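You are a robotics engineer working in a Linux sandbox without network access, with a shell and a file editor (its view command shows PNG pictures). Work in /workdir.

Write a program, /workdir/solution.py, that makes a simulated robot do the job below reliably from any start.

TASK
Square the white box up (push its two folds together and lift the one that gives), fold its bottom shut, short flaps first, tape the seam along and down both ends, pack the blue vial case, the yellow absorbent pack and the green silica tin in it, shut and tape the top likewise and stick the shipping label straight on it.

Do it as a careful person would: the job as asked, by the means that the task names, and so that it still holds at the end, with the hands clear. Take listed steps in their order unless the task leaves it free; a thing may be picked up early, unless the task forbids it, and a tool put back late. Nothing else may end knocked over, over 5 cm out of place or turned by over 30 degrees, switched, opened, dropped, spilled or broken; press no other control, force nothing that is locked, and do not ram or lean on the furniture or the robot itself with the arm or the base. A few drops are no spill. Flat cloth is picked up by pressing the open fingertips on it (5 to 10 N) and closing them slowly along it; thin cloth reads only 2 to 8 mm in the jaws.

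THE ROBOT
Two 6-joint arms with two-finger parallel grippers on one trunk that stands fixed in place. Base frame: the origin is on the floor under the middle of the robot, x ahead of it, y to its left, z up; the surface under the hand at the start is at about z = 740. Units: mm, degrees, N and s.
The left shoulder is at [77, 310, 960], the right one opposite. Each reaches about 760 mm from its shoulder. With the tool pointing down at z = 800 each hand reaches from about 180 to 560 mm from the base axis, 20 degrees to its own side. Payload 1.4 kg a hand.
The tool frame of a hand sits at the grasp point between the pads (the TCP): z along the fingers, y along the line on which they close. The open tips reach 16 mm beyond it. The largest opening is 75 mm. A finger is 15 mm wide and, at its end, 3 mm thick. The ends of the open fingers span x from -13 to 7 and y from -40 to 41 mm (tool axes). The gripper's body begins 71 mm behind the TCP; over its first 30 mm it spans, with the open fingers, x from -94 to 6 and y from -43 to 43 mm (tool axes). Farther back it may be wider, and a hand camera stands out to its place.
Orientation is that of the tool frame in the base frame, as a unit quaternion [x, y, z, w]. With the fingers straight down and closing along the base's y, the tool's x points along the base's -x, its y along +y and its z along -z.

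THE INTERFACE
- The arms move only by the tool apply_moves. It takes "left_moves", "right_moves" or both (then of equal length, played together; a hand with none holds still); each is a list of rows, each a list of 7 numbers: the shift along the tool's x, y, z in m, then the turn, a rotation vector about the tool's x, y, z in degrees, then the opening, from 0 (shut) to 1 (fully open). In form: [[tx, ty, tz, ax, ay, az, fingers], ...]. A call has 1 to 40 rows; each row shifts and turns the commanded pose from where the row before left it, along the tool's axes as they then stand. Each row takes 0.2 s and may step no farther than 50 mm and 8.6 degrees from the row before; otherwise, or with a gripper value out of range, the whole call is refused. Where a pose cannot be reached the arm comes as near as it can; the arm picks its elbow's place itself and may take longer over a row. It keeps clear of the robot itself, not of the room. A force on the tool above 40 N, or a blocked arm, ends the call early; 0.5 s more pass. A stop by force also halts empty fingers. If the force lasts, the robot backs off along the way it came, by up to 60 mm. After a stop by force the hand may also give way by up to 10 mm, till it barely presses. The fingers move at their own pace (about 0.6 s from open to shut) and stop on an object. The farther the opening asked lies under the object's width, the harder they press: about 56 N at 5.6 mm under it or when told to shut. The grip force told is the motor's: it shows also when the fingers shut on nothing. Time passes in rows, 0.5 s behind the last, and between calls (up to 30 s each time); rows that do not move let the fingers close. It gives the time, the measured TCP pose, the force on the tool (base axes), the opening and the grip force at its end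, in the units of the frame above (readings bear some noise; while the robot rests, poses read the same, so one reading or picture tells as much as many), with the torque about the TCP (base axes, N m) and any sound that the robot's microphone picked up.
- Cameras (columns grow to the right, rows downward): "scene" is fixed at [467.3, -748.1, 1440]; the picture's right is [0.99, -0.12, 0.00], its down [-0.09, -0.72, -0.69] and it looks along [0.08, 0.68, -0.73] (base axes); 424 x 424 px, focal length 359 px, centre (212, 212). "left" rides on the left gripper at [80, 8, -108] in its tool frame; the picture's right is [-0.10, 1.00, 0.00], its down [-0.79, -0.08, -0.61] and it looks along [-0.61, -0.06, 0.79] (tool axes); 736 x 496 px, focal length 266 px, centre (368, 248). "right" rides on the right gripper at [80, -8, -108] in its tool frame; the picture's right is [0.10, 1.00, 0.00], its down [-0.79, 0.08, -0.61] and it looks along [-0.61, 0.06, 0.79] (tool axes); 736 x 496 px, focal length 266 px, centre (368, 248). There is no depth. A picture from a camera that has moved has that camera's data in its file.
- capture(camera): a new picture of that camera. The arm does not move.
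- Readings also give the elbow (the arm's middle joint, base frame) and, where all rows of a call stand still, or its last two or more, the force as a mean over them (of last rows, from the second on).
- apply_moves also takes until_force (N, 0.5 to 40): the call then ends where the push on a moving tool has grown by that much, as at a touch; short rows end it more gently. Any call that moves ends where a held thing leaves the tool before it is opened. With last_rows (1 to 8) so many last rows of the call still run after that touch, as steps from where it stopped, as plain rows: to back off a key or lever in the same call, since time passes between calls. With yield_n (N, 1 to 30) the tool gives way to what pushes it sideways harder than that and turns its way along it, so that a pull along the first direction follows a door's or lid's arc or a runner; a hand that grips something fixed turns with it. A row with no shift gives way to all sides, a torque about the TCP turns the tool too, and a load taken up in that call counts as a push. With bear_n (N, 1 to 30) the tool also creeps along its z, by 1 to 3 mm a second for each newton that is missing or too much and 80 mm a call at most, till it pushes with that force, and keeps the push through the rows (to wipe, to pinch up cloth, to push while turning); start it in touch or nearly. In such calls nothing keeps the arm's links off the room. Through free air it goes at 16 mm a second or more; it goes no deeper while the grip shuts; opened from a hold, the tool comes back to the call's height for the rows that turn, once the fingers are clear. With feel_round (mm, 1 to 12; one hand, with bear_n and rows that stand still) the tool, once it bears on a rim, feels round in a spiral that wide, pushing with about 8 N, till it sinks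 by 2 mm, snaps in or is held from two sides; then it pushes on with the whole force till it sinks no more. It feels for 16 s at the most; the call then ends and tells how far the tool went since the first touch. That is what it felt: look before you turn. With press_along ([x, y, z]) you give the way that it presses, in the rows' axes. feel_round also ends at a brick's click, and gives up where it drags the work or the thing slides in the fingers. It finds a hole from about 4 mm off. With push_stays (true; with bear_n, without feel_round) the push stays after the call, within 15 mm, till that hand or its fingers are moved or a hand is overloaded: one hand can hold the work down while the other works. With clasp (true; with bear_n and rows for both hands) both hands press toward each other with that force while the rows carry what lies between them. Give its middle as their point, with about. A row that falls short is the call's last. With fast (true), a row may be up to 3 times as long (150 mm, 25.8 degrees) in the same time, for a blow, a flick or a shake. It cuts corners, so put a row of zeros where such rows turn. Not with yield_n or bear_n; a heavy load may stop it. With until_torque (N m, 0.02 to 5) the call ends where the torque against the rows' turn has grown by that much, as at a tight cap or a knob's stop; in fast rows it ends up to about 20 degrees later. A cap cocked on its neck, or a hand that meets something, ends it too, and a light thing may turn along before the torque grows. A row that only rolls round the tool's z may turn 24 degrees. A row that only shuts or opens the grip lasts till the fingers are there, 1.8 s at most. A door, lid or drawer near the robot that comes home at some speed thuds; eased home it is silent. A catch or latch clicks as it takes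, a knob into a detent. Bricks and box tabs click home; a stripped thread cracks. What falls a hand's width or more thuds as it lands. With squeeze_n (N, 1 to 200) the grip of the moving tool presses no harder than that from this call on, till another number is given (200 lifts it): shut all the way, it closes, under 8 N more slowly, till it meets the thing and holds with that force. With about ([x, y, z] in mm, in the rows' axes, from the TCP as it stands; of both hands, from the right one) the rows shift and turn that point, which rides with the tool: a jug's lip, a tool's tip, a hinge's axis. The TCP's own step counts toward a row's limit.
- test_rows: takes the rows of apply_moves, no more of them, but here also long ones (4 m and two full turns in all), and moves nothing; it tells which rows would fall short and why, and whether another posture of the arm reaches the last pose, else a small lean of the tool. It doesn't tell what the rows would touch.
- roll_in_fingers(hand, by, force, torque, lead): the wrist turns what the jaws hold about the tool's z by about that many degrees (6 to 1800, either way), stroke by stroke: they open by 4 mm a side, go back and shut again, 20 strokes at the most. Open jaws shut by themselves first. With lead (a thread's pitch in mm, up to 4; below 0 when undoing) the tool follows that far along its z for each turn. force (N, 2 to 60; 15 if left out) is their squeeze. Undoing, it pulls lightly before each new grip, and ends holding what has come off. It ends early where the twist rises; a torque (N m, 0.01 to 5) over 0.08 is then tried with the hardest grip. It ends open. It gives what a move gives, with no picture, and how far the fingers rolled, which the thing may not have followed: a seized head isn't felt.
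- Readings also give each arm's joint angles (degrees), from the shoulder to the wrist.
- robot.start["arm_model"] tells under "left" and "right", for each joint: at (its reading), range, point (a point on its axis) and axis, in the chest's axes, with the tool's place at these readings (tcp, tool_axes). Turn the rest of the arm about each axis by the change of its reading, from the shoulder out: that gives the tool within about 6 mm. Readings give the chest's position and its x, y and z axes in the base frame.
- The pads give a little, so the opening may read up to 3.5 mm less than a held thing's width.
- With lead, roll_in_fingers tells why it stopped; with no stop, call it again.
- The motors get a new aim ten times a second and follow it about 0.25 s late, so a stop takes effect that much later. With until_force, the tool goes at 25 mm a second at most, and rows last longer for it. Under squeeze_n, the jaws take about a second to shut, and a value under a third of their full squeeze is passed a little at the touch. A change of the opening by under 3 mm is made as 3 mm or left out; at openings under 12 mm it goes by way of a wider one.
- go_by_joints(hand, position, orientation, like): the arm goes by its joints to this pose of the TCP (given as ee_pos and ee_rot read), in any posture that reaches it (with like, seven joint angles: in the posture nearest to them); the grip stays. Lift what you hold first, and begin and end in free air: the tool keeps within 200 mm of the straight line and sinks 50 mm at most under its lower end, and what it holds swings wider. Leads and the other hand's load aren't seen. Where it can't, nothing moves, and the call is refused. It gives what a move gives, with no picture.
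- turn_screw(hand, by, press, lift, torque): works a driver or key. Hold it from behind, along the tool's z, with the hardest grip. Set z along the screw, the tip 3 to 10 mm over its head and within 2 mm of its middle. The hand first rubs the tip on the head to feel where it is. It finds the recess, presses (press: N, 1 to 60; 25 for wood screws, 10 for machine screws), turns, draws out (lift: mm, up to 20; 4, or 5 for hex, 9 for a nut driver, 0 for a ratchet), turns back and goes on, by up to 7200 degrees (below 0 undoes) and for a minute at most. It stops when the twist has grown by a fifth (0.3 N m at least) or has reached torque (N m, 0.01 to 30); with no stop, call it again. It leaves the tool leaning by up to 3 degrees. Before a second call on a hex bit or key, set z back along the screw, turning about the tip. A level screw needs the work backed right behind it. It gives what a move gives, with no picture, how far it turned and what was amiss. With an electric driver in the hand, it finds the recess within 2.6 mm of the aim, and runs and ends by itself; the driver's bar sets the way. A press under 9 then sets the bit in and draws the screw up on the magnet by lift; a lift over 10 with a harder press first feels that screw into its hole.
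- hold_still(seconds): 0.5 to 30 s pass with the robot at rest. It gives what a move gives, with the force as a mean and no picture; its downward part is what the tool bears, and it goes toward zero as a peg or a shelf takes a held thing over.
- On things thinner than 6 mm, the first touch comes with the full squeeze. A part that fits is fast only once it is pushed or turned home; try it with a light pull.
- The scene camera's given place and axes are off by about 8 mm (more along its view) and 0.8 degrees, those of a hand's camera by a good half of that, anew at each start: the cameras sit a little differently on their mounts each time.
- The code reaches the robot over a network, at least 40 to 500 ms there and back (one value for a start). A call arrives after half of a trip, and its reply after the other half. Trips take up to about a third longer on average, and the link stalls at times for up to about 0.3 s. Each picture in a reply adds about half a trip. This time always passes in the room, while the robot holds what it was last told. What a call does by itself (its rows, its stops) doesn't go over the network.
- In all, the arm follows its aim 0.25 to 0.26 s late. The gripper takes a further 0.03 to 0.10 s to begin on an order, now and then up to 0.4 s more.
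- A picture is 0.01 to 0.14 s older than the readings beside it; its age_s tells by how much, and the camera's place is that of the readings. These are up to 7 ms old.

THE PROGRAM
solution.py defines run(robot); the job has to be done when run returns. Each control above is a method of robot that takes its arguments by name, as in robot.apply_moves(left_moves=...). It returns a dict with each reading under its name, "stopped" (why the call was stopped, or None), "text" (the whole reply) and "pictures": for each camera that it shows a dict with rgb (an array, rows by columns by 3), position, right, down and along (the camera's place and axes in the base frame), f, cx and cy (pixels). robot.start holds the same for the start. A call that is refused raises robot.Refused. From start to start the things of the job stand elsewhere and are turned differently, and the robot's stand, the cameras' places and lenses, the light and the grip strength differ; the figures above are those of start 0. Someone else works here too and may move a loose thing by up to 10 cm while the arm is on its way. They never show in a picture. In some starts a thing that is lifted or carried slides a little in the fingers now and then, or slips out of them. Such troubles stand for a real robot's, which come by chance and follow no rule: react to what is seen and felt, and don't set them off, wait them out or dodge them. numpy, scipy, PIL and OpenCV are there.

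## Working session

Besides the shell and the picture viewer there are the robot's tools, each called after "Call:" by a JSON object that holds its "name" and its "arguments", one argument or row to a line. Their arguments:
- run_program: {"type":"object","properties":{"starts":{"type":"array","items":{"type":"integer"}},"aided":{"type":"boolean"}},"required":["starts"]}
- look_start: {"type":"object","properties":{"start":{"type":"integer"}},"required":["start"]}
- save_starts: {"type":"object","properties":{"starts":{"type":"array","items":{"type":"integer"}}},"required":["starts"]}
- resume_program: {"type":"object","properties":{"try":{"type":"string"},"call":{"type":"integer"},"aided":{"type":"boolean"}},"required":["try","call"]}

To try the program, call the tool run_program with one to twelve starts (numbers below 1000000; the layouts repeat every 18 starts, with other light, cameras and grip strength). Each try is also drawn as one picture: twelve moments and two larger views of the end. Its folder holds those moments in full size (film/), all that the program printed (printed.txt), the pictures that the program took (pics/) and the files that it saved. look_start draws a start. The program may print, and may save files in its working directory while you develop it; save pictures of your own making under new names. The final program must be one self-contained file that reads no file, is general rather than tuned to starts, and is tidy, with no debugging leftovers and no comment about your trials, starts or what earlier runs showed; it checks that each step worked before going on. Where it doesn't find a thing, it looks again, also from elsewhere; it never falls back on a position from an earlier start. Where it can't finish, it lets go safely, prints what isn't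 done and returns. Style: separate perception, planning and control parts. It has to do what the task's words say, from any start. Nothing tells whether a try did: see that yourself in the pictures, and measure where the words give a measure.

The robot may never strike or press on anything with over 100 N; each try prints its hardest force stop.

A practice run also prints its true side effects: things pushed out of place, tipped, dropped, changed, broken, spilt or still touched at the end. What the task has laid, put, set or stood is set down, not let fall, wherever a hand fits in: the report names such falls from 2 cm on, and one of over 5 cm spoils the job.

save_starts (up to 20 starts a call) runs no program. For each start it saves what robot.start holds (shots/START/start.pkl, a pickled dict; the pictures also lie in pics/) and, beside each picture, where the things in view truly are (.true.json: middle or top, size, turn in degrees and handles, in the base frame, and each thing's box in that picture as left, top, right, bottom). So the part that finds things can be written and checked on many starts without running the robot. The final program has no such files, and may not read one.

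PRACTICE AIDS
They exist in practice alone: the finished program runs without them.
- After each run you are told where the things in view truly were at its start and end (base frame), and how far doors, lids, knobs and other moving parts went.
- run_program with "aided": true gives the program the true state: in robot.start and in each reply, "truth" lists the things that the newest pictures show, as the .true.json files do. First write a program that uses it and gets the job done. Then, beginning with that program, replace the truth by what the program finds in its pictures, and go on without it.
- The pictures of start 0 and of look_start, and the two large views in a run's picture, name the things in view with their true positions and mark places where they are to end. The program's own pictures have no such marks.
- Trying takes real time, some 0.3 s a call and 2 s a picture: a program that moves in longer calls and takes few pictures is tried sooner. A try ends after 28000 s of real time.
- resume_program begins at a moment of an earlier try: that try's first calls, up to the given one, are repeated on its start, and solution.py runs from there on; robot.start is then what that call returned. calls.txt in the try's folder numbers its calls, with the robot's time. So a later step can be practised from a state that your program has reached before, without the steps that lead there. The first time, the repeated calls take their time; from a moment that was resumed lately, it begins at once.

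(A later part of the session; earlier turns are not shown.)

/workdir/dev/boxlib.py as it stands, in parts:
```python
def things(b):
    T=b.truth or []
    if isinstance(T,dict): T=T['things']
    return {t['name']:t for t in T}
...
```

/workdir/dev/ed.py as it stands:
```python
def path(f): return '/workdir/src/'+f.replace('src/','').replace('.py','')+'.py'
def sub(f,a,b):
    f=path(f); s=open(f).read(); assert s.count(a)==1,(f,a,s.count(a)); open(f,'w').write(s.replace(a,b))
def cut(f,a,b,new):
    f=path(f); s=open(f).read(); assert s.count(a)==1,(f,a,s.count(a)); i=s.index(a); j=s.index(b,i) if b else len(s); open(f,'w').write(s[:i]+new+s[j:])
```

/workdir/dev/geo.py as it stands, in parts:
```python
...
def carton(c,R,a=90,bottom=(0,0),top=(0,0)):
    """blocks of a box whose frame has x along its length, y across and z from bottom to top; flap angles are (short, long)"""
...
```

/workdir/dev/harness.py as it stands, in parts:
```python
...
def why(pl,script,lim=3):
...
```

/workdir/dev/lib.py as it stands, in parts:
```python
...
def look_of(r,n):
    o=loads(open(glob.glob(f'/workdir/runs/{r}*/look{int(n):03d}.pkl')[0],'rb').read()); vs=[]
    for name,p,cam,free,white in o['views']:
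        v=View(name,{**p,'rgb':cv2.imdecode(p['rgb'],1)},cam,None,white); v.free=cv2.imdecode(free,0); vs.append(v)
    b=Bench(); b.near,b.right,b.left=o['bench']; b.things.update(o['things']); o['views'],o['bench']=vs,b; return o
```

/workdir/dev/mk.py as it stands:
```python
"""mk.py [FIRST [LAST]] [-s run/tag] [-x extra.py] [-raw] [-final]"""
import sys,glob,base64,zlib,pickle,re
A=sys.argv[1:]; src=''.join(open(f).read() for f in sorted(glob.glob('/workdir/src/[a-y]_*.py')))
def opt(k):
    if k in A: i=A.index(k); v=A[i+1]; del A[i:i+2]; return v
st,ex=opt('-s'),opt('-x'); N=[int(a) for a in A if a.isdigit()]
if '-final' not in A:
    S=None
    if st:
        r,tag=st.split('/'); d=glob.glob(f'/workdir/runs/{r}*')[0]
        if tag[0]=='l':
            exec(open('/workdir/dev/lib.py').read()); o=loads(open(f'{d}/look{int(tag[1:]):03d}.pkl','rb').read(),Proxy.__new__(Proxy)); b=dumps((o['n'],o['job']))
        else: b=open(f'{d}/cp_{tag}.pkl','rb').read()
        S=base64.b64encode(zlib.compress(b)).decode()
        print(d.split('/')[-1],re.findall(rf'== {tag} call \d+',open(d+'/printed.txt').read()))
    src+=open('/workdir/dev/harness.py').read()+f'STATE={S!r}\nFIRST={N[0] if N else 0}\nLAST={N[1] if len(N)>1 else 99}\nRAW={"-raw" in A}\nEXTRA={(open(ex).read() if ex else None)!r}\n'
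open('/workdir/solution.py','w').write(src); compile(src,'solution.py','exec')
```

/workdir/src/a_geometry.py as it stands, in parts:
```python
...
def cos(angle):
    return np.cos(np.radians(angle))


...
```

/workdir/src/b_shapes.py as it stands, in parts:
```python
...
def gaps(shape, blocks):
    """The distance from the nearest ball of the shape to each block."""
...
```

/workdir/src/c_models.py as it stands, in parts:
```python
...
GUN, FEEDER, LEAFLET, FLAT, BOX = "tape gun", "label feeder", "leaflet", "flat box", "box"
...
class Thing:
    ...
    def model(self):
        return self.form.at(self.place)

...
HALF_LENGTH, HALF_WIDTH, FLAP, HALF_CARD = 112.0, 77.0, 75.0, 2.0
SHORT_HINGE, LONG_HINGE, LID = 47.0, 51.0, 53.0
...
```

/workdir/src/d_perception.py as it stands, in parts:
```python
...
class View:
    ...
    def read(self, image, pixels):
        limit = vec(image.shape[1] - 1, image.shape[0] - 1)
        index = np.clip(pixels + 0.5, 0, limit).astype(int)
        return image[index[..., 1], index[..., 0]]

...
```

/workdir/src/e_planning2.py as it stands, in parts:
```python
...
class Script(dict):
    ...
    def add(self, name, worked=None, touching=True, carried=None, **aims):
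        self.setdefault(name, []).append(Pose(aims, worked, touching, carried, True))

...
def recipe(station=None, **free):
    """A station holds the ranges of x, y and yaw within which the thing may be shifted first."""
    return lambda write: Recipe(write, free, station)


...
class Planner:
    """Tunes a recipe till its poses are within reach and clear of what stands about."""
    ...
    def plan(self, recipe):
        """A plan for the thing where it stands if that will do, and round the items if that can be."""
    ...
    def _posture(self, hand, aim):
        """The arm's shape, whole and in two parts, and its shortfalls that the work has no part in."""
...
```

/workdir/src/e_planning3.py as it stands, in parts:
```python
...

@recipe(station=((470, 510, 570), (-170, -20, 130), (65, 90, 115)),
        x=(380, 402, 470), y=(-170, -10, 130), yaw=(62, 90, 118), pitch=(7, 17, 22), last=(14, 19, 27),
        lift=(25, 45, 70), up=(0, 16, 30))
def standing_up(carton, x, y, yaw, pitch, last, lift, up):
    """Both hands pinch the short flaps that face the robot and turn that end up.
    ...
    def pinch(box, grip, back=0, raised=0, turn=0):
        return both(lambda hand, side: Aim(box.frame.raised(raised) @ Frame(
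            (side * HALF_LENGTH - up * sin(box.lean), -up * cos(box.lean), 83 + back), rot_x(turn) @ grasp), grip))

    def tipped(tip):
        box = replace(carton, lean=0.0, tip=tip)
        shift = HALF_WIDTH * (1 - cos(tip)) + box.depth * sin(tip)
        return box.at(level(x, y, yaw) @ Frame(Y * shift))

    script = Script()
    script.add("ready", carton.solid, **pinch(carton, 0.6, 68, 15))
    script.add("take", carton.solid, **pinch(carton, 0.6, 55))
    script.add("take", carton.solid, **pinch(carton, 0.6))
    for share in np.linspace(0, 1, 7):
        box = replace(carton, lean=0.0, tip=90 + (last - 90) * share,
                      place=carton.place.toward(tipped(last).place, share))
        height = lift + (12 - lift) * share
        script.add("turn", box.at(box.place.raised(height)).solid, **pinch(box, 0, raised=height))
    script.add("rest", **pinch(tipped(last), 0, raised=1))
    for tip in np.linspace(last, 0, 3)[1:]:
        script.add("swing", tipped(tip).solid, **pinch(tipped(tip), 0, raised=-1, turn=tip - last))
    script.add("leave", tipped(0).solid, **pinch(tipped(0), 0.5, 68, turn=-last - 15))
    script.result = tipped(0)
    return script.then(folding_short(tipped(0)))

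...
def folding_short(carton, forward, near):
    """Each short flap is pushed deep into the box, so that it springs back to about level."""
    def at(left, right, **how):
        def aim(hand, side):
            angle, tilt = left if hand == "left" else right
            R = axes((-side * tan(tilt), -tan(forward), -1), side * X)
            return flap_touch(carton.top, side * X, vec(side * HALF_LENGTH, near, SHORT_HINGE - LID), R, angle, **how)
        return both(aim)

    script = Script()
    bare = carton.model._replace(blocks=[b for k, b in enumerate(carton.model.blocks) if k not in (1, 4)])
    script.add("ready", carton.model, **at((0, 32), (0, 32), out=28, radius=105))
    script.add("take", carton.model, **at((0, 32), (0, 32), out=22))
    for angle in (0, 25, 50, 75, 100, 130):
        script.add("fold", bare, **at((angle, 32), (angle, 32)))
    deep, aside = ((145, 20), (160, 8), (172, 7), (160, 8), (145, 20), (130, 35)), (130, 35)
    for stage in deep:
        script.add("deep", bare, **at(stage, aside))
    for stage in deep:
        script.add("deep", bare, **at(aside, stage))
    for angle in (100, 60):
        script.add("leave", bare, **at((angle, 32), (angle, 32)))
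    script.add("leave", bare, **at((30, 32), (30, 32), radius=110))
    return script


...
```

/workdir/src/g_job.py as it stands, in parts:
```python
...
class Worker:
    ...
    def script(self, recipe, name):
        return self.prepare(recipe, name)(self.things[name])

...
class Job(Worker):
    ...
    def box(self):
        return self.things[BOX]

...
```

```bash
cd /workdir && export OMP_NUM_THREADS=1 && cat > /tmp/p.py <<'E'
from ed import *
f='e_planning3'
sub(f,"lift=(25, 45, 70), up=(0, 16, 30))\ndef standing_up(carton, x, y, yaw, pitch, last, lift, up):",
      "lift=(25, 45, 70), up=(-8, 6, 25), deep=(26, 33, 39))\ndef standing_up(carton, x, y, yaw, pitch, last, lift, up, deep):")
sub(f,"-up * cos(box.lean), 83 + back)","-up * cos(box.lean), SHORT_HINGE + FLAP - deep + back)")
sub(f,'''    script.add("take", carton.solid, **pinch(carton, 0.6))
''','''    script.add("take", but_short_flaps(carton.solid), False, **pinch(carton, 0.6))
''')
sub(f,"height = lift + (12 - lift) * share","height = lift + (18 - lift) * share")
sub(f,"    bare = carton.model._replace(blocks=[b for k, b in enumerate(carton.model.blocks) if k not in (1, 4)])\n","    bare = but_short_flaps(carton.model)\n")
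sub(f,'''@recipe(station=((470, 510, 570)''','''def but_short_flaps(model):
    return model._replace(blocks=[b for k, b in enumerate(model.blocks) if k not in (1, 4)])


@recipe(station=((470, 510, 570)''')
E
PYTHONPATH=dev python /tmp/p.py; cat > /tmp/t.py <<'E'
exec(open('/workdir/dev/lib.py').read())
o=look_of('068',101); b=o['bench']; pl=Planner(b,b.things[BOX]); p=pl.plan(standing_up); print(p.worst,p.values,why(pl,p.script,1))
E
python /tmp/t.py;  python dev/mk.py 2 5 -s 068/l101
```

```text
4.35371448323566 {'x': np.float64(393.68085669216964), 'y': np.float64(-4.203959002403733), 'yaw': np.float64(90.7202056840501), 'pitch': np.float64(18.99736539130709), 'last': np.float64(21.07551671316777), 'lift': np.float64(45.0), 'up': np.float64(5.472839823974125), 'deep': np.float64(34.11812942132968)} marg1@turn9=2 fing1@take2=4 marg2@ready0=2 fing2@take2=4 trunk/1@ready0=4
068_start4 []
```

```bash
cd /workdir && export OMP_NUM_THREADS=1 && cat > /tmp/t.py <<'E'
exec(open('/workdir/dev/lib.py').read())
o=look_of('068',101); b=o['bench']; c=replace(b.things[BOX],lean=0.); pl=Planner(b,c)
for pitch in (10,19):
  for up in (-8,5,16):
    for deep in (26,39):
        s=standing_up(c,pitch=pitch,up=up,deep=deep); p=s['take'][1]; sh,f,r,own,_=pl._posture('right',p.aims['right']); g=gaps(f,p.worked.blocks)
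        print(pitch,up,deep,g.argmin(),round(g.min(),1),round(gaps(r,p.worked.blocks).min(),1),round(gaps(r,[b.table])[0],1))
E
python /tmp/t.py
```

```text
10 -8 26 8 12.8 26.1 0.9
10 -8 39 8 1.8 13.1 -7.4
10 5 26 8 11.1 28.7 10.1
10 5 39 8 2.9 15.7 5.5
10 16 26 8 4.9 30.1 19.7
10 16 39 8 1.0 17.8 16.4
19 -8 26 8 3.8 14.1 20.5
19 -8 39 8 1.0 4.1 14.1
19 5 26 8 5.3 18.2 31.3
19 5 39 8 4.2 6.7 26.5
19 16 26 8 4.1 22.0 41.2
19 16 39 8 2.5 9.5 37.3
```

```bash
cd /workdir && export OMP_NUM_THREADS=1 && sed -i 's/deep=(26, 33, 39)/deep=(17, 23, 34)/; s/pitch=(7, 17, 22)/pitch=(7, 15, 22)/' src/e_planning3.py && cat > /tmp/t.py <<'E'
exec(open('/workdir/dev/lib.py').read())
o=look_of('068',101); b=o['bench']; pl=Planner(b,b.things[BOX]); p=pl.plan(standing_up); print(p.worst,{k:round(float(v)) for k,v in p.values.items()},why(pl,p.script,1))
E
python /tmp/t.py;  python dev/mk.py 2 5 -s 068/l101
```

```text
2.4214273375863584 {'x': 399, 'y': -22, 'yaw': 94, 'pitch': 16, 'last': 24, 'lift': 45, 'up': 15, 'deep': 19} marg1@turn9=2 fing1@take2=2 fing2@take2=2 trunk/1@take1=2
068_start4 []
```

Call:
{"name": "resume_program", "arguments": {
  "try": "068_start4",
  "call": 101,
  "aided": true
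}}

```text
start 4: the program ran to its end; ended at 397 s after 97 calls; force stops 0; side effects: parcel gun is still touched; picture: runs/070_start4/film.png
truly, at the start (base frame, mm): white box middle [495.0, -25.0, 742.0], turned -90.0 degrees; blue vial case middle [490.0, 277.0, 759.0], turned 91.0 degrees; white box inside top [450.0, -25.0, 818.0], turned -90.0 degrees; yellow absorbent pack middle [490.0, 149.0, 755.0], turned -100.0 degrees; green silica tin middle [400.0, -365.0, 758.0], turned -90.0 degrees; shipping label middle [615.0, 240.0, 815.0], turned -90.0 degrees; white box back bottom flap middle [406.0, -175.0, 751.0], turned to 0.0 degrees (shut 90.0, open 0.0); white box right bottom flap middle [410.0, -210.0, 744.0], turned to -0.0 degrees (shut 90.0, open 0.0); white box front bottom flap middle [406.0, -25.0, 742.0], turned to 0.0 degrees (shut 90.0, open 0.0); white box left bottom flap middle [410.0, 10.0, 748.0], turned to 0.0 degrees (shut 90.0, open 0.0); white box back wall middle [495.0, -175.0, 751.0], turned to 178.0 degrees (shut 90.0, open 0.0); white box left wall middle [495.0, 10.0, 748.0], turned to 2.0 degrees (shut 90.0, open 0.0); white box right wall middle [495.0, -210.0, 744.0], turned to 2.0 degrees (shut 90.0, open 0.0); label feeder middle [641.0, 240.0, 777.0], turned -90.0 degrees; white box left top flap middle [580.0, 10.0, 748.0], turned to 0.0 degrees (shut 90.0, open 0.0); white box back top flap middle [584.0, -175.0, 751.0], turned to 0.0 degrees (shut 90.0, open 0.0)
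truly, at the end (base frame, mm): white box middle [499.0, -112.0, 866.0], turned -37.0 degrees; blue vial case middle [440.0, 450.0, 759.0], turned 92.0 degrees; white box inside top [545.0, -51.0, 911.0], turned -37.0 degrees; yellow absorbent pack middle [382.0, 564.0, 755.0], turned -84.0 degrees; green silica tin middle [400.0, -365.0, 758.0], turned -90.0 degrees; shipping label middle [615.0, 240.0, 815.0], turned -90.0 degrees; red tape gun middle [501.0, -457.0, 825.0], turned 59.0 degrees; white box left wall middle [459.0, 15.0, 866.0], turned to 87.4 degrees (shut 90.0, open 0.0); white box left bottom flap middle [488.0, -9.0, 914.0], turned to 88.4 degrees (shut 90.0, open 0.0); white box left top flap middle [459.0, 15.0, 782.0], turned to 0.0 degrees (shut 90.0, open 0.0); white box back bottom flap middle [582.0, -14.0, 946.0], turned to 42.0 degrees (shut 90.0, open 0.0); white box back wall middle [597.0, 7.0, 866.0], turned to 92.6 degrees (shut 90.0, open 0.0); white box front bottom flap middle [501.0, -109.0, 955.0], turned to 5.2 degrees (shut 90.0, open 0.0); label feeder middle [641.0, 240.0, 777.0], turned -90.0 degrees; white box front top flap middle [499.0, -111.0, 778.0], turned to 1.1 degrees (shut 90.0, open 0.0); white box right top flap middle [637.0, -120.0, 782.0], turned to -0.0 degrees (shut 90.0, open 0.0)
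truly, parts that move: white box back bottom flap turns from 90 (shut) to 0 (open) degrees: 0 at the start, 0 to 83.7 on the way, 42 at the end; white box right bottom flap turns from 90 (shut) to 0 (open) degrees: -0 at the start, -1.9 to 128.7 on the way, 89.3 at the end; white box front bottom flap turns from 90 (shut) to 0 (open) degrees: 0 at the start, 0 to 5.2 on the way, 5.2 at the end; white box left bottom flap turns from 90 (shut) to 0 (open) degrees: 0 at the start, -0.3 to 129.7 on the way, 88.4 at the end; white box back wall turns from 90 (shut) to 0 (open) degrees: 178 at the start, 89.5 to 178 on the way, 92.6 at the end; white box left wall turns from 90 (shut) to 0 (open) degrees: 2 at the start, 2 to 90.5 on the way, 87.4 at the end; white box right wall turns from 90 (shut) to 0 (open) degrees: 2 at the start, 2 to 90.5 on the way, 87.4 at the end; white box left top flap turns from 90 (shut) to 0 (open) degrees: 0 at the start, 0 to 0 on the way, 0 at the end
== 2 call 101 t=0
   stand the box on end
 standing_up ->(546,-31,90) w2.4 5s  
 shifting  w0.0 0s  
  [105] box NOT FOUND, guess (523,-59,88) tip90 lean6 [0,0,0,0] T (522,-65,87) z818 tip90 wall82  5s
  [109] box (522,-60,88) tip90 lean7 [0,0,0,0] T (522,-65,87) z818 tip90 wall82  2s
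  [116] box NOT FOUND, guess (546,-31,90) tip90 lean7 [0,0,0,0] T (548,-35,88) z818 tip90 wall82  5s
  [120] box (548,-28,89) tip90 lean7 [0,0,0,0] T (548,-35,88) z818 tip90 wall82  1s
 standing_up  w2.5 1s  
  [124] box (548,-28,88) tip90 lean7 [0,0,0,0] T (548,-35,88) z818 tip90 wall82  2s
  [136] box (394,-24,94) tip0 lean1 [0,0,0,0] T (393,-26,93) z866 tip180 wall89  1s
== 3 call 136 t=271
   fold the bottom's short flaps in
 folding_short  w0.2 0s  
  [140] l case NOT FOUND, guess (433,454,-89) T (440,450,92) z759 1s
  [140] box (394,-24,94) tip0 lean1 [0,0,0,0] T (393,-26,93) z866 tip180 wall89  0s
  [148] box (397,-24,95) tip0 lean1 [79,79,0,0] T (396,-28,92) z866 tip180 wall87 lb83 rb84 1s
== 4 call 148 t=301
   shut and tape the bottom
 taping ->(501,-92,133) w4.0 10s  arms@brace12=3 held@finish20=4
 shifting  w1.6 1s  
  [152] box (400,-26,94) tip0 lean2 [88,90,0,0] T (396,-28,92) z866 tip180 wall87 lb83 rb84 1s
  [159] box (501,-86,133) tip0 lean3 [60,78,0,0] T (497,-92,132) z866 tip180 wall87 lb83 rb84 1s
 taping  w2.8 1s  
 folding_long  w0.0 0s  
  [163] l case (435,463,-88) T (440,450,92) z759 0s
  [163] t pack (375,583,-83) T (382,564,-84) z755 0s
  [163] box (499,-87,133) tip0 lean2 [74,80,0,0] T (497,-92,132) z866 tip180 wall87 lb83 rb84 1s
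  [170] feeder (639,252,1) T  0s
  [170] box (551,-45,144) tip0 lean2 [90,90,69,66] T (548,-52,141) z866 tip180 wall87 lb88 rb89 bb42 fb5 2s
 parking_gun  w0.0 0s  
  [174] pe gun (573,-425,11) T (564,-431,10) z769 1s
 parking_gun  w0.0 0s  
  [179] pe gun (575,-424,11) T (564,-431,10) z769 1s
  [190] pe gun (521,-413,61) T (514,-422,60) z769 1s
 taking_gun  w0.0 0s  
  [194] pe gun (517,-419,61) T (514,-422,60) z769 1s
 FAIL taping (551,-45,144) marg1@ready0=82 marg2@hold1=82 arms@brace12=3 held@finish20=7
ERR Trouble('there is no room to work on the box') ['shut_and_tape:2185', 'tape:2198', 'plan2:2319', 'plan:1233']
== err call 198 t=397
```

```bash
cd /workdir && ls && wc -l src/* && ls runs | tail -5 && ls dev && sed -n 1,400p src/g_job.py
```

```text
__pycache__
dev
pics
runs
shots
solution.py
src
start0
v
   203 src/a_geometry.py
    78 src/b_shapes.py
   190 src/c_models.py
   556 src/d_perception.py
   104 src/e_planning.py
   228 src/e_planning2.py
   389 src/e_planning3.py
   191 src/f_control.py
   306 src/g_job.py
  2245 total
066_start4
067_start4
068_start4
069_start4
070_start4
bench1.pkl
bench13.pkl
bench14.pkl
bench4.pkl
bench8.pkl
boxlib.py
cal_test.py
calba.py
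calba2.py
calba3.py
calfit.py
calfree.pkl
calmatch.pkl
calposes.pkl
cam.py
camerr.py
collect.py
crop.py
dry.py
drystubs.py
e1.py
e10.py
e11.py
e2.py
e3.py
e4.py
e5.py
e6.py
e7.py
e8.py
e9.py
ed.py
fake.py
fitkin.py
geo.py
gunlib.py
gunortho.py
harness.py
kin.py
last
layouts.py
lib.py
lib0.py
m.py
mk
mk.py
ortho.py
pick_poses.py
rel.py
search1.py
search2.py
search3.py
stiff.py
t.py
t1.py
t10.py
t11.py
t12.py
t13.py
t14.py
t15.py
t16.py
t2.py
t3.py
t4.py
t5.py
t6.py
t7.py
t8.py
t9.py
top.py
truecams.pkl
two.py
view.py
vl.py
x0.py
x1.py


# ======================================================================================
# The job
# ======================================================================================

# Postures of the left arm from which its camera sees the table; the right arm mirrors them.
SURVEY = ((-29, -42, 145, 18, 24, -59), (-53, -42, 149, 23, -53, 20), (-25, 15, 95, 50, 0, -25),
          (14, 10, 95, 58, 0, 0), (16, 10, 104, 29, 63, 99), (-55, -15, 111, 70, -19, 95),
          (30, 30, 103, 62, 60, -81), (-10, -25, 125, 45, 10, 0))
LOOKOUTS = (SURVEY[7], SURVEY[0], SURVEY[1], SURVEY[3])
UNKNOWN_TABLE = [block((900, 0, 790), (1280, 2000, 100)), block((900, 0, 900), (520, 2000, 400))]
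# Where each item lies across the box, and how high above its floor.
STOWAGE = {CASE: (-32, 0), PACK: (32, 0), TIN: (28, ITEM_SIZE[PACK][2])}


class Worker:
    """Looks, makes room, and picks things up and puts them down."""

    def __init__(self, robot):
        self.arms = Arms(robot)
        self.eyes = Eyes(robot, self.arms)
        self.bench = Bench()
        self.things = self.bench.things

    def travel(self, **goals):
        self.arms.travel([*self.bench.blocks(), self.bench.table], **goals)

    def survey(self):
        for hand in HANDS:
            self.arms.anchor(hand)
        views, readings = [], []
        for posture in SURVEY:
            self.arms.travel(TRUNK + UNKNOWN_TABLE, **postured(posture, HANDS))
            views += self.eyes.look(*(CAMERAS if posture in LOOKOUTS[::2] else HANDS))
            readings += [self.arms.readings(hand) for hand in HANDS]
        self.eyes.calibrate(views, readings, self.bench)

    def glance(self, name, *states):
        """Looks for a thing without moving, and tells whether it was found."""
        views = self.eyes.look()
        self.bench.review(views, name)
        return self.bench.find(name, views, states)

    def seek(self, name, *states):
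        """Looks for a thing from one place after another."""
        views = []
        for posture in LOOKOUTS:
            self.travel(**postured(posture, [hand for hand in HANDS if not self.arms.load[hand]]))
            views += self.eyes.look()
            self.bench.review(views, name)
            if self.bench.find(name, views, states):
                return self.things[name]
        raise Trouble(f"the {name} is not to be seen")

    def see(self, name, *states):
        return self.things[name] if self.glance(name, *states) else self.seek(name, *states)

    def make_room(self, recipe, name, *also):
        """Moves what has to be moved for a recipe, and gives it with all its values settled."""
        for _ in range(7):
            plan = Planner(self.bench, *(self.things[one] for one in (name, *also))).plan(recipe)
            if plan.in_the_way:
                self.set_aside(plan.in_the_way[0], plan.script.sweep)
            elif plan.place:
                self.shift(name, plan.place)
            else:
                return recipe.given(**plan.values)
            recipe = recipe.like(plan.values)
        raise Trouble(f"no room can be made to work on the {name}")

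    def prepare(self, recipe, *names):
        """Takes the hands to the first pose of a recipe, and gives it settled for the things as seen from there."""
        for _ in range(4):
            settled = self.make_room(recipe, *names)
            before = [self.things[name] for name in names]
            self.travel(**settled(*before)["ready"][0].aims)
            seen = self.glance(names[-1])
            if not seen:
                self.seek(names[-1])
            if not has_moved(before[-1], self.things[names[-1]]):
                self.travel(**settled(*(self.things[name] for name in names))["ready"][0].aims)
                return settled
        raise Trouble(f"the {names[-1]} does not stay where it is")

    def script(self, recipe, name):
        return self.prepare(recipe, name)(self.things[name])

    def shift(self, name, goal):
        script = self.script((dragging if name == FLAT else shifting).given(goal=goal), name)
        self.arms.follow(script["take"], 5)
        self.arms.follow(script["shift"], 7, 2)
        self.bench.put(self.things[name].at(goal))
        self.arms.follow(script["leave"])
        self.see(name)

    def pick_up(self, name, hand, script):
        width, squeeze, weight = HOLDING[name]
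        self.arms.follow(script["take"], 10)
        self.arms.grip(squeeze, **{hand: 0.0})
        if abs(self.arms.width(hand) - width) > 7:
            raise Trouble(f"the {name} is not in the fingers")
        self.arms.load[hand] = Load(self.things.pop(name), script.grasp, weight)
        self.arms.follow(script["lift"], 10)

    def put_down(self, hand, place, opening):
        """Sets what a hand carries down from just above a place, and lets go of it."""
        thing, grasp, _ = self.arms.load[hand]
        self.arms.move(5, **{hand: place @ grasp})
        self.arms.load[hand] = None
        self.bench.put(thing.at(place))
        self.arms.grip(**{hand: opening})
        self.arms.move(12, **{hand: (place @ grasp).backed(75)})

    def move_thing(self, name, hand, recipe):
        script = self.script(recipe, name)
        self.pick_up(name, hand, script)
        self.arms.follow(script["carry"], 20, 5)
        self.put_down(hand, script.result.place, script["leave"][0].aims[hand].grip)
        self.see(name)

    def set_aside(self, name, sweep):
        item = self.things[name]
        hand = nearer_hand(item)
        spot = Planner(self.bench, item).free_spot(hand, sweep)
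        self.move_thing(name, hand, setting_aside.given(hand=hand, spot=spot))


# The width of each thing in the fingers, the squeeze for it, and its weight.
HOLDING = {CASE: (50, 15, 1), PACK: (51, 10, 0.5), TIN: (48, 15, 0.5), GUN: (21, 200, 4)}


def postured(posture, hands):
    return {hand: Aim(tool_at(hand, mirrored(hand, posture)), 1.0) for hand in hands}


def has_moved(before, after):
    distance, angle = before.place.apart(after.place)
    return distance > 16 or angle > 8


def nearer_hand(thing):
    return "left" if thing.place.p[1] > 0 else "right"


class Job(Worker):
    """The steps of the task."""

    def __init__(self, robot):
        super().__init__(robot)
        self.gun_home = None

    def steps(self):
        return [("find the things", self.survey),
                ("square the box up", self.square_up),
                ("stand the box on end", self.stand_up),
                ("fold the bottom's short flaps in", self.fold_short),
                ("shut and tape the bottom", self.shut_and_tape),
                ("turn the box over", self.turn_over),
                *((f"pack the {name}", partial(self.pack, name)) for name in STOWAGE),
                ("fold the top's short flaps in", self.fold_short),
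                ("shut and tape the top", self.shut_and_tape),
                ("put the tape gun back", self.return_gun)]

    @property
    def box(self):
        return self.things[BOX]

    def change_box(self, **changes):
        self.bench.put(replace(self.box, **changes))

    def tip_of(self, hand):
        return self.arms.tool(hand) @ self.arms.aim[hand].at

    def lift_fold(self):
        """Brings the fold of the flat box half way up, and gives the script by which that goes on."""
        recipe = self.prepare(opening.given(height=UPPER_LAYER), FLAT)
        flat, height, wanted = self.things[FLAT], UPPER_LAYER + 2, UPPER_LAYER
        self.arms.follow(recipe(flat)["sound"], 4)
        table = self.tip_of("right")[2]
        for _ in range(9):
            script = recipe(flat, height=height)
            self.arms.follow(script["take"], 4)
            reached, span = self.tip_of("right")[2] - table, self.tip_of("left") - self.tip_of("right")
            if self.arms.pushing("right") @ unit(span) < 5:
                self.arms.move(8, left=script["take"][0].aims["left"], right=script["ready"][0].aims["right"])
                height, wanted = height - 3, wanted - 0.7
                continue
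            if abs(reached - wanted) < 0.8:
                self.arms.follow(script["lift"], 5)
                if np.linalg.norm(self.tip_of("left") - self.tip_of("right")) < np.linalg.norm(span) - 9:
                    self.things.pop(FLAT)
                    return script
                self.arms.follow(script["lift"][-2:2:-1] + script["take"][-1:], 5)
                wanted += 1.0
            self.arms.follow(script["take"][-2::-1], 5)
            height += wanted - reached
        raise Trouble("the fold does not give")

    def square_up(self):
        if FLAT in self.things:
            script = self.lift_fold()
        else:
            script = self.script(opening.given(height=-6).here(), BOX)
            self.arms.follow(script["sound"][:1] + script["take"] + script.get("lift", []), 4)
        self.bench.put(script.result)
        self.arms.follow(script["raise"] + script["clear"], 5)
        self.travel(left=REST["left"])
        self.arms.follow(script["over"], 6)
        if self.see(BOX, *(replace(self.box, lean=lean) for lean in (40, 75))).lean > 30:
            raise Trouble("the box has sprung back too far")

    def stand_up(self):
        script = self.script(standing_up, BOX)
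        self.arms.follow(script["take"], 8)
        self.arms.grip(25, left=0.0, right=0.0)
        self.arms.follow(script["turn"], 8, 2.5)
        self.arms.follow(script["rest"], 3)
        self.arms.grip(3, left=0.0, right=0.0)
        self.arms.follow(script["swing"], 3)
        self.bench.put(script.result)
        self.arms.grip(left=0.5, right=0.5)
        self.arms.follow(script["leave"], 10)
        self.see(BOX)

    def fold_short(self):
        script = self.script(folding_short, BOX)
        for name, step in (("take", 10), ("fold", 6), ("deep", 5), ("leave", 8)):
            self.arms.follow(script[name], step, 4)
        self.change_box(flaps=(86.0, 86.0, *self.box.flaps[2:]))
        if min(self.see(BOX).flaps[:2]) < 78:
            raise Trouble("a short flap has sprung back too far")

    def fold_long(self):
        script = self.script(folding_long.here(), BOX)
        for name, step in (("take", 10), ("fold", 5), ("leave", 8)):
            self.arms.follow(script[name], step)
        self.change_box(flaps=(90.0, 90.0, 45.0, 45.0))
        if min(self.see(BOX).flaps[2:]) < 28:
            raise Trouble("a long flap has sprung back too far")

    def shut_and_tape(self):
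        self.make_room(taping.given(grasp=WORKING_GRASP), BOX, GUN)
        self.fold_long()
        self.take_gun()
        self.tape()
        self.park_gun()

    def take_gun(self):
        if not self.gun_home:
            self.prepare(parking_gun, GUN)
            self.gun_home = self.things[GUN].place
            self.move_thing(GUN, "right", parking_gun)
        self.pick_up(GUN, "right", self.script(taking_gun, GUN))

    def tape(self):
        gun, grasp, _ = self.arms.load["right"]
        recipe = taping.given(grasp=grasp).here()
        recipe = recipe.given(**Planner(self.bench, self.box, gun).plan(recipe).values)
        self.travel(**recipe(self.box, gun)["ready"][0].aims)
        self.glance(BOX)
        script = recipe(self.box, gun)
        for name, step in (("ready", 8), ("hold", 5), ("start", 4), ("brace", 8), ("finish", 4), ("cut", 4), ("leave", 8)):
            self.arms.follow(script[name], step)
        self.change_box(flaps=SHUT)

    def park_gun(self):
        gun, grasp, _ = self.arms.load["right"]
        self.travel(left=REST["left"], right=(gun.place @ grasp).raised(60))
        self.put_down("right", gun.place, 0.7)
        self.see(GUN)

    def return_gun(self):
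        self.move_thing(GUN, "right", returning_gun.given(home=self.gun_home))

    def turn_over(self):
        if not self.box.bottom_shut:
            self.change_box(tip=180.0, lean=0.0, flaps=UPRIGHT, bottom_shut=True)
        if self.box.tip == 180:
            script = self.script(laying_down, BOX)
            self.arms.follow(script["take"], 4)
            self.arms.follow(script["turn"], 6)
            self.bench.put(script.result)
            self.arms.follow(script["leave"], 4)
            self.see(BOX)
        self.stand_up()

    def pack(self, name):
        hand, (across, base) = nearer_hand(self.things[name]), STOWAGE[name]
        recipe = self.prepare(packing.given(hand=hand, across=across, base=base), BOX, name)
        item = self.things[name]
        script = recipe(self.box, item)
        self.pick_up(name, hand, script)
        self.travel(**{hand: script["above"][0].aims[hand]._replace(grip=0.0)})
        self.glance(BOX)
        script = recipe(self.box, item)
        self.arms.move(10, **{hand: [pose.aims[hand]._replace(grip=0.0) for pose in script["above"] + script["lower"]]})
        self.arms.load[hand] = None
        self.arms.grip(**{hand: script["leave"][0].aims[hand].grip})
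        self.arms.follow(script["leave"], 12)


def run(robot):
    job = Job(robot)
    for what, step in job.steps():
        step()
```

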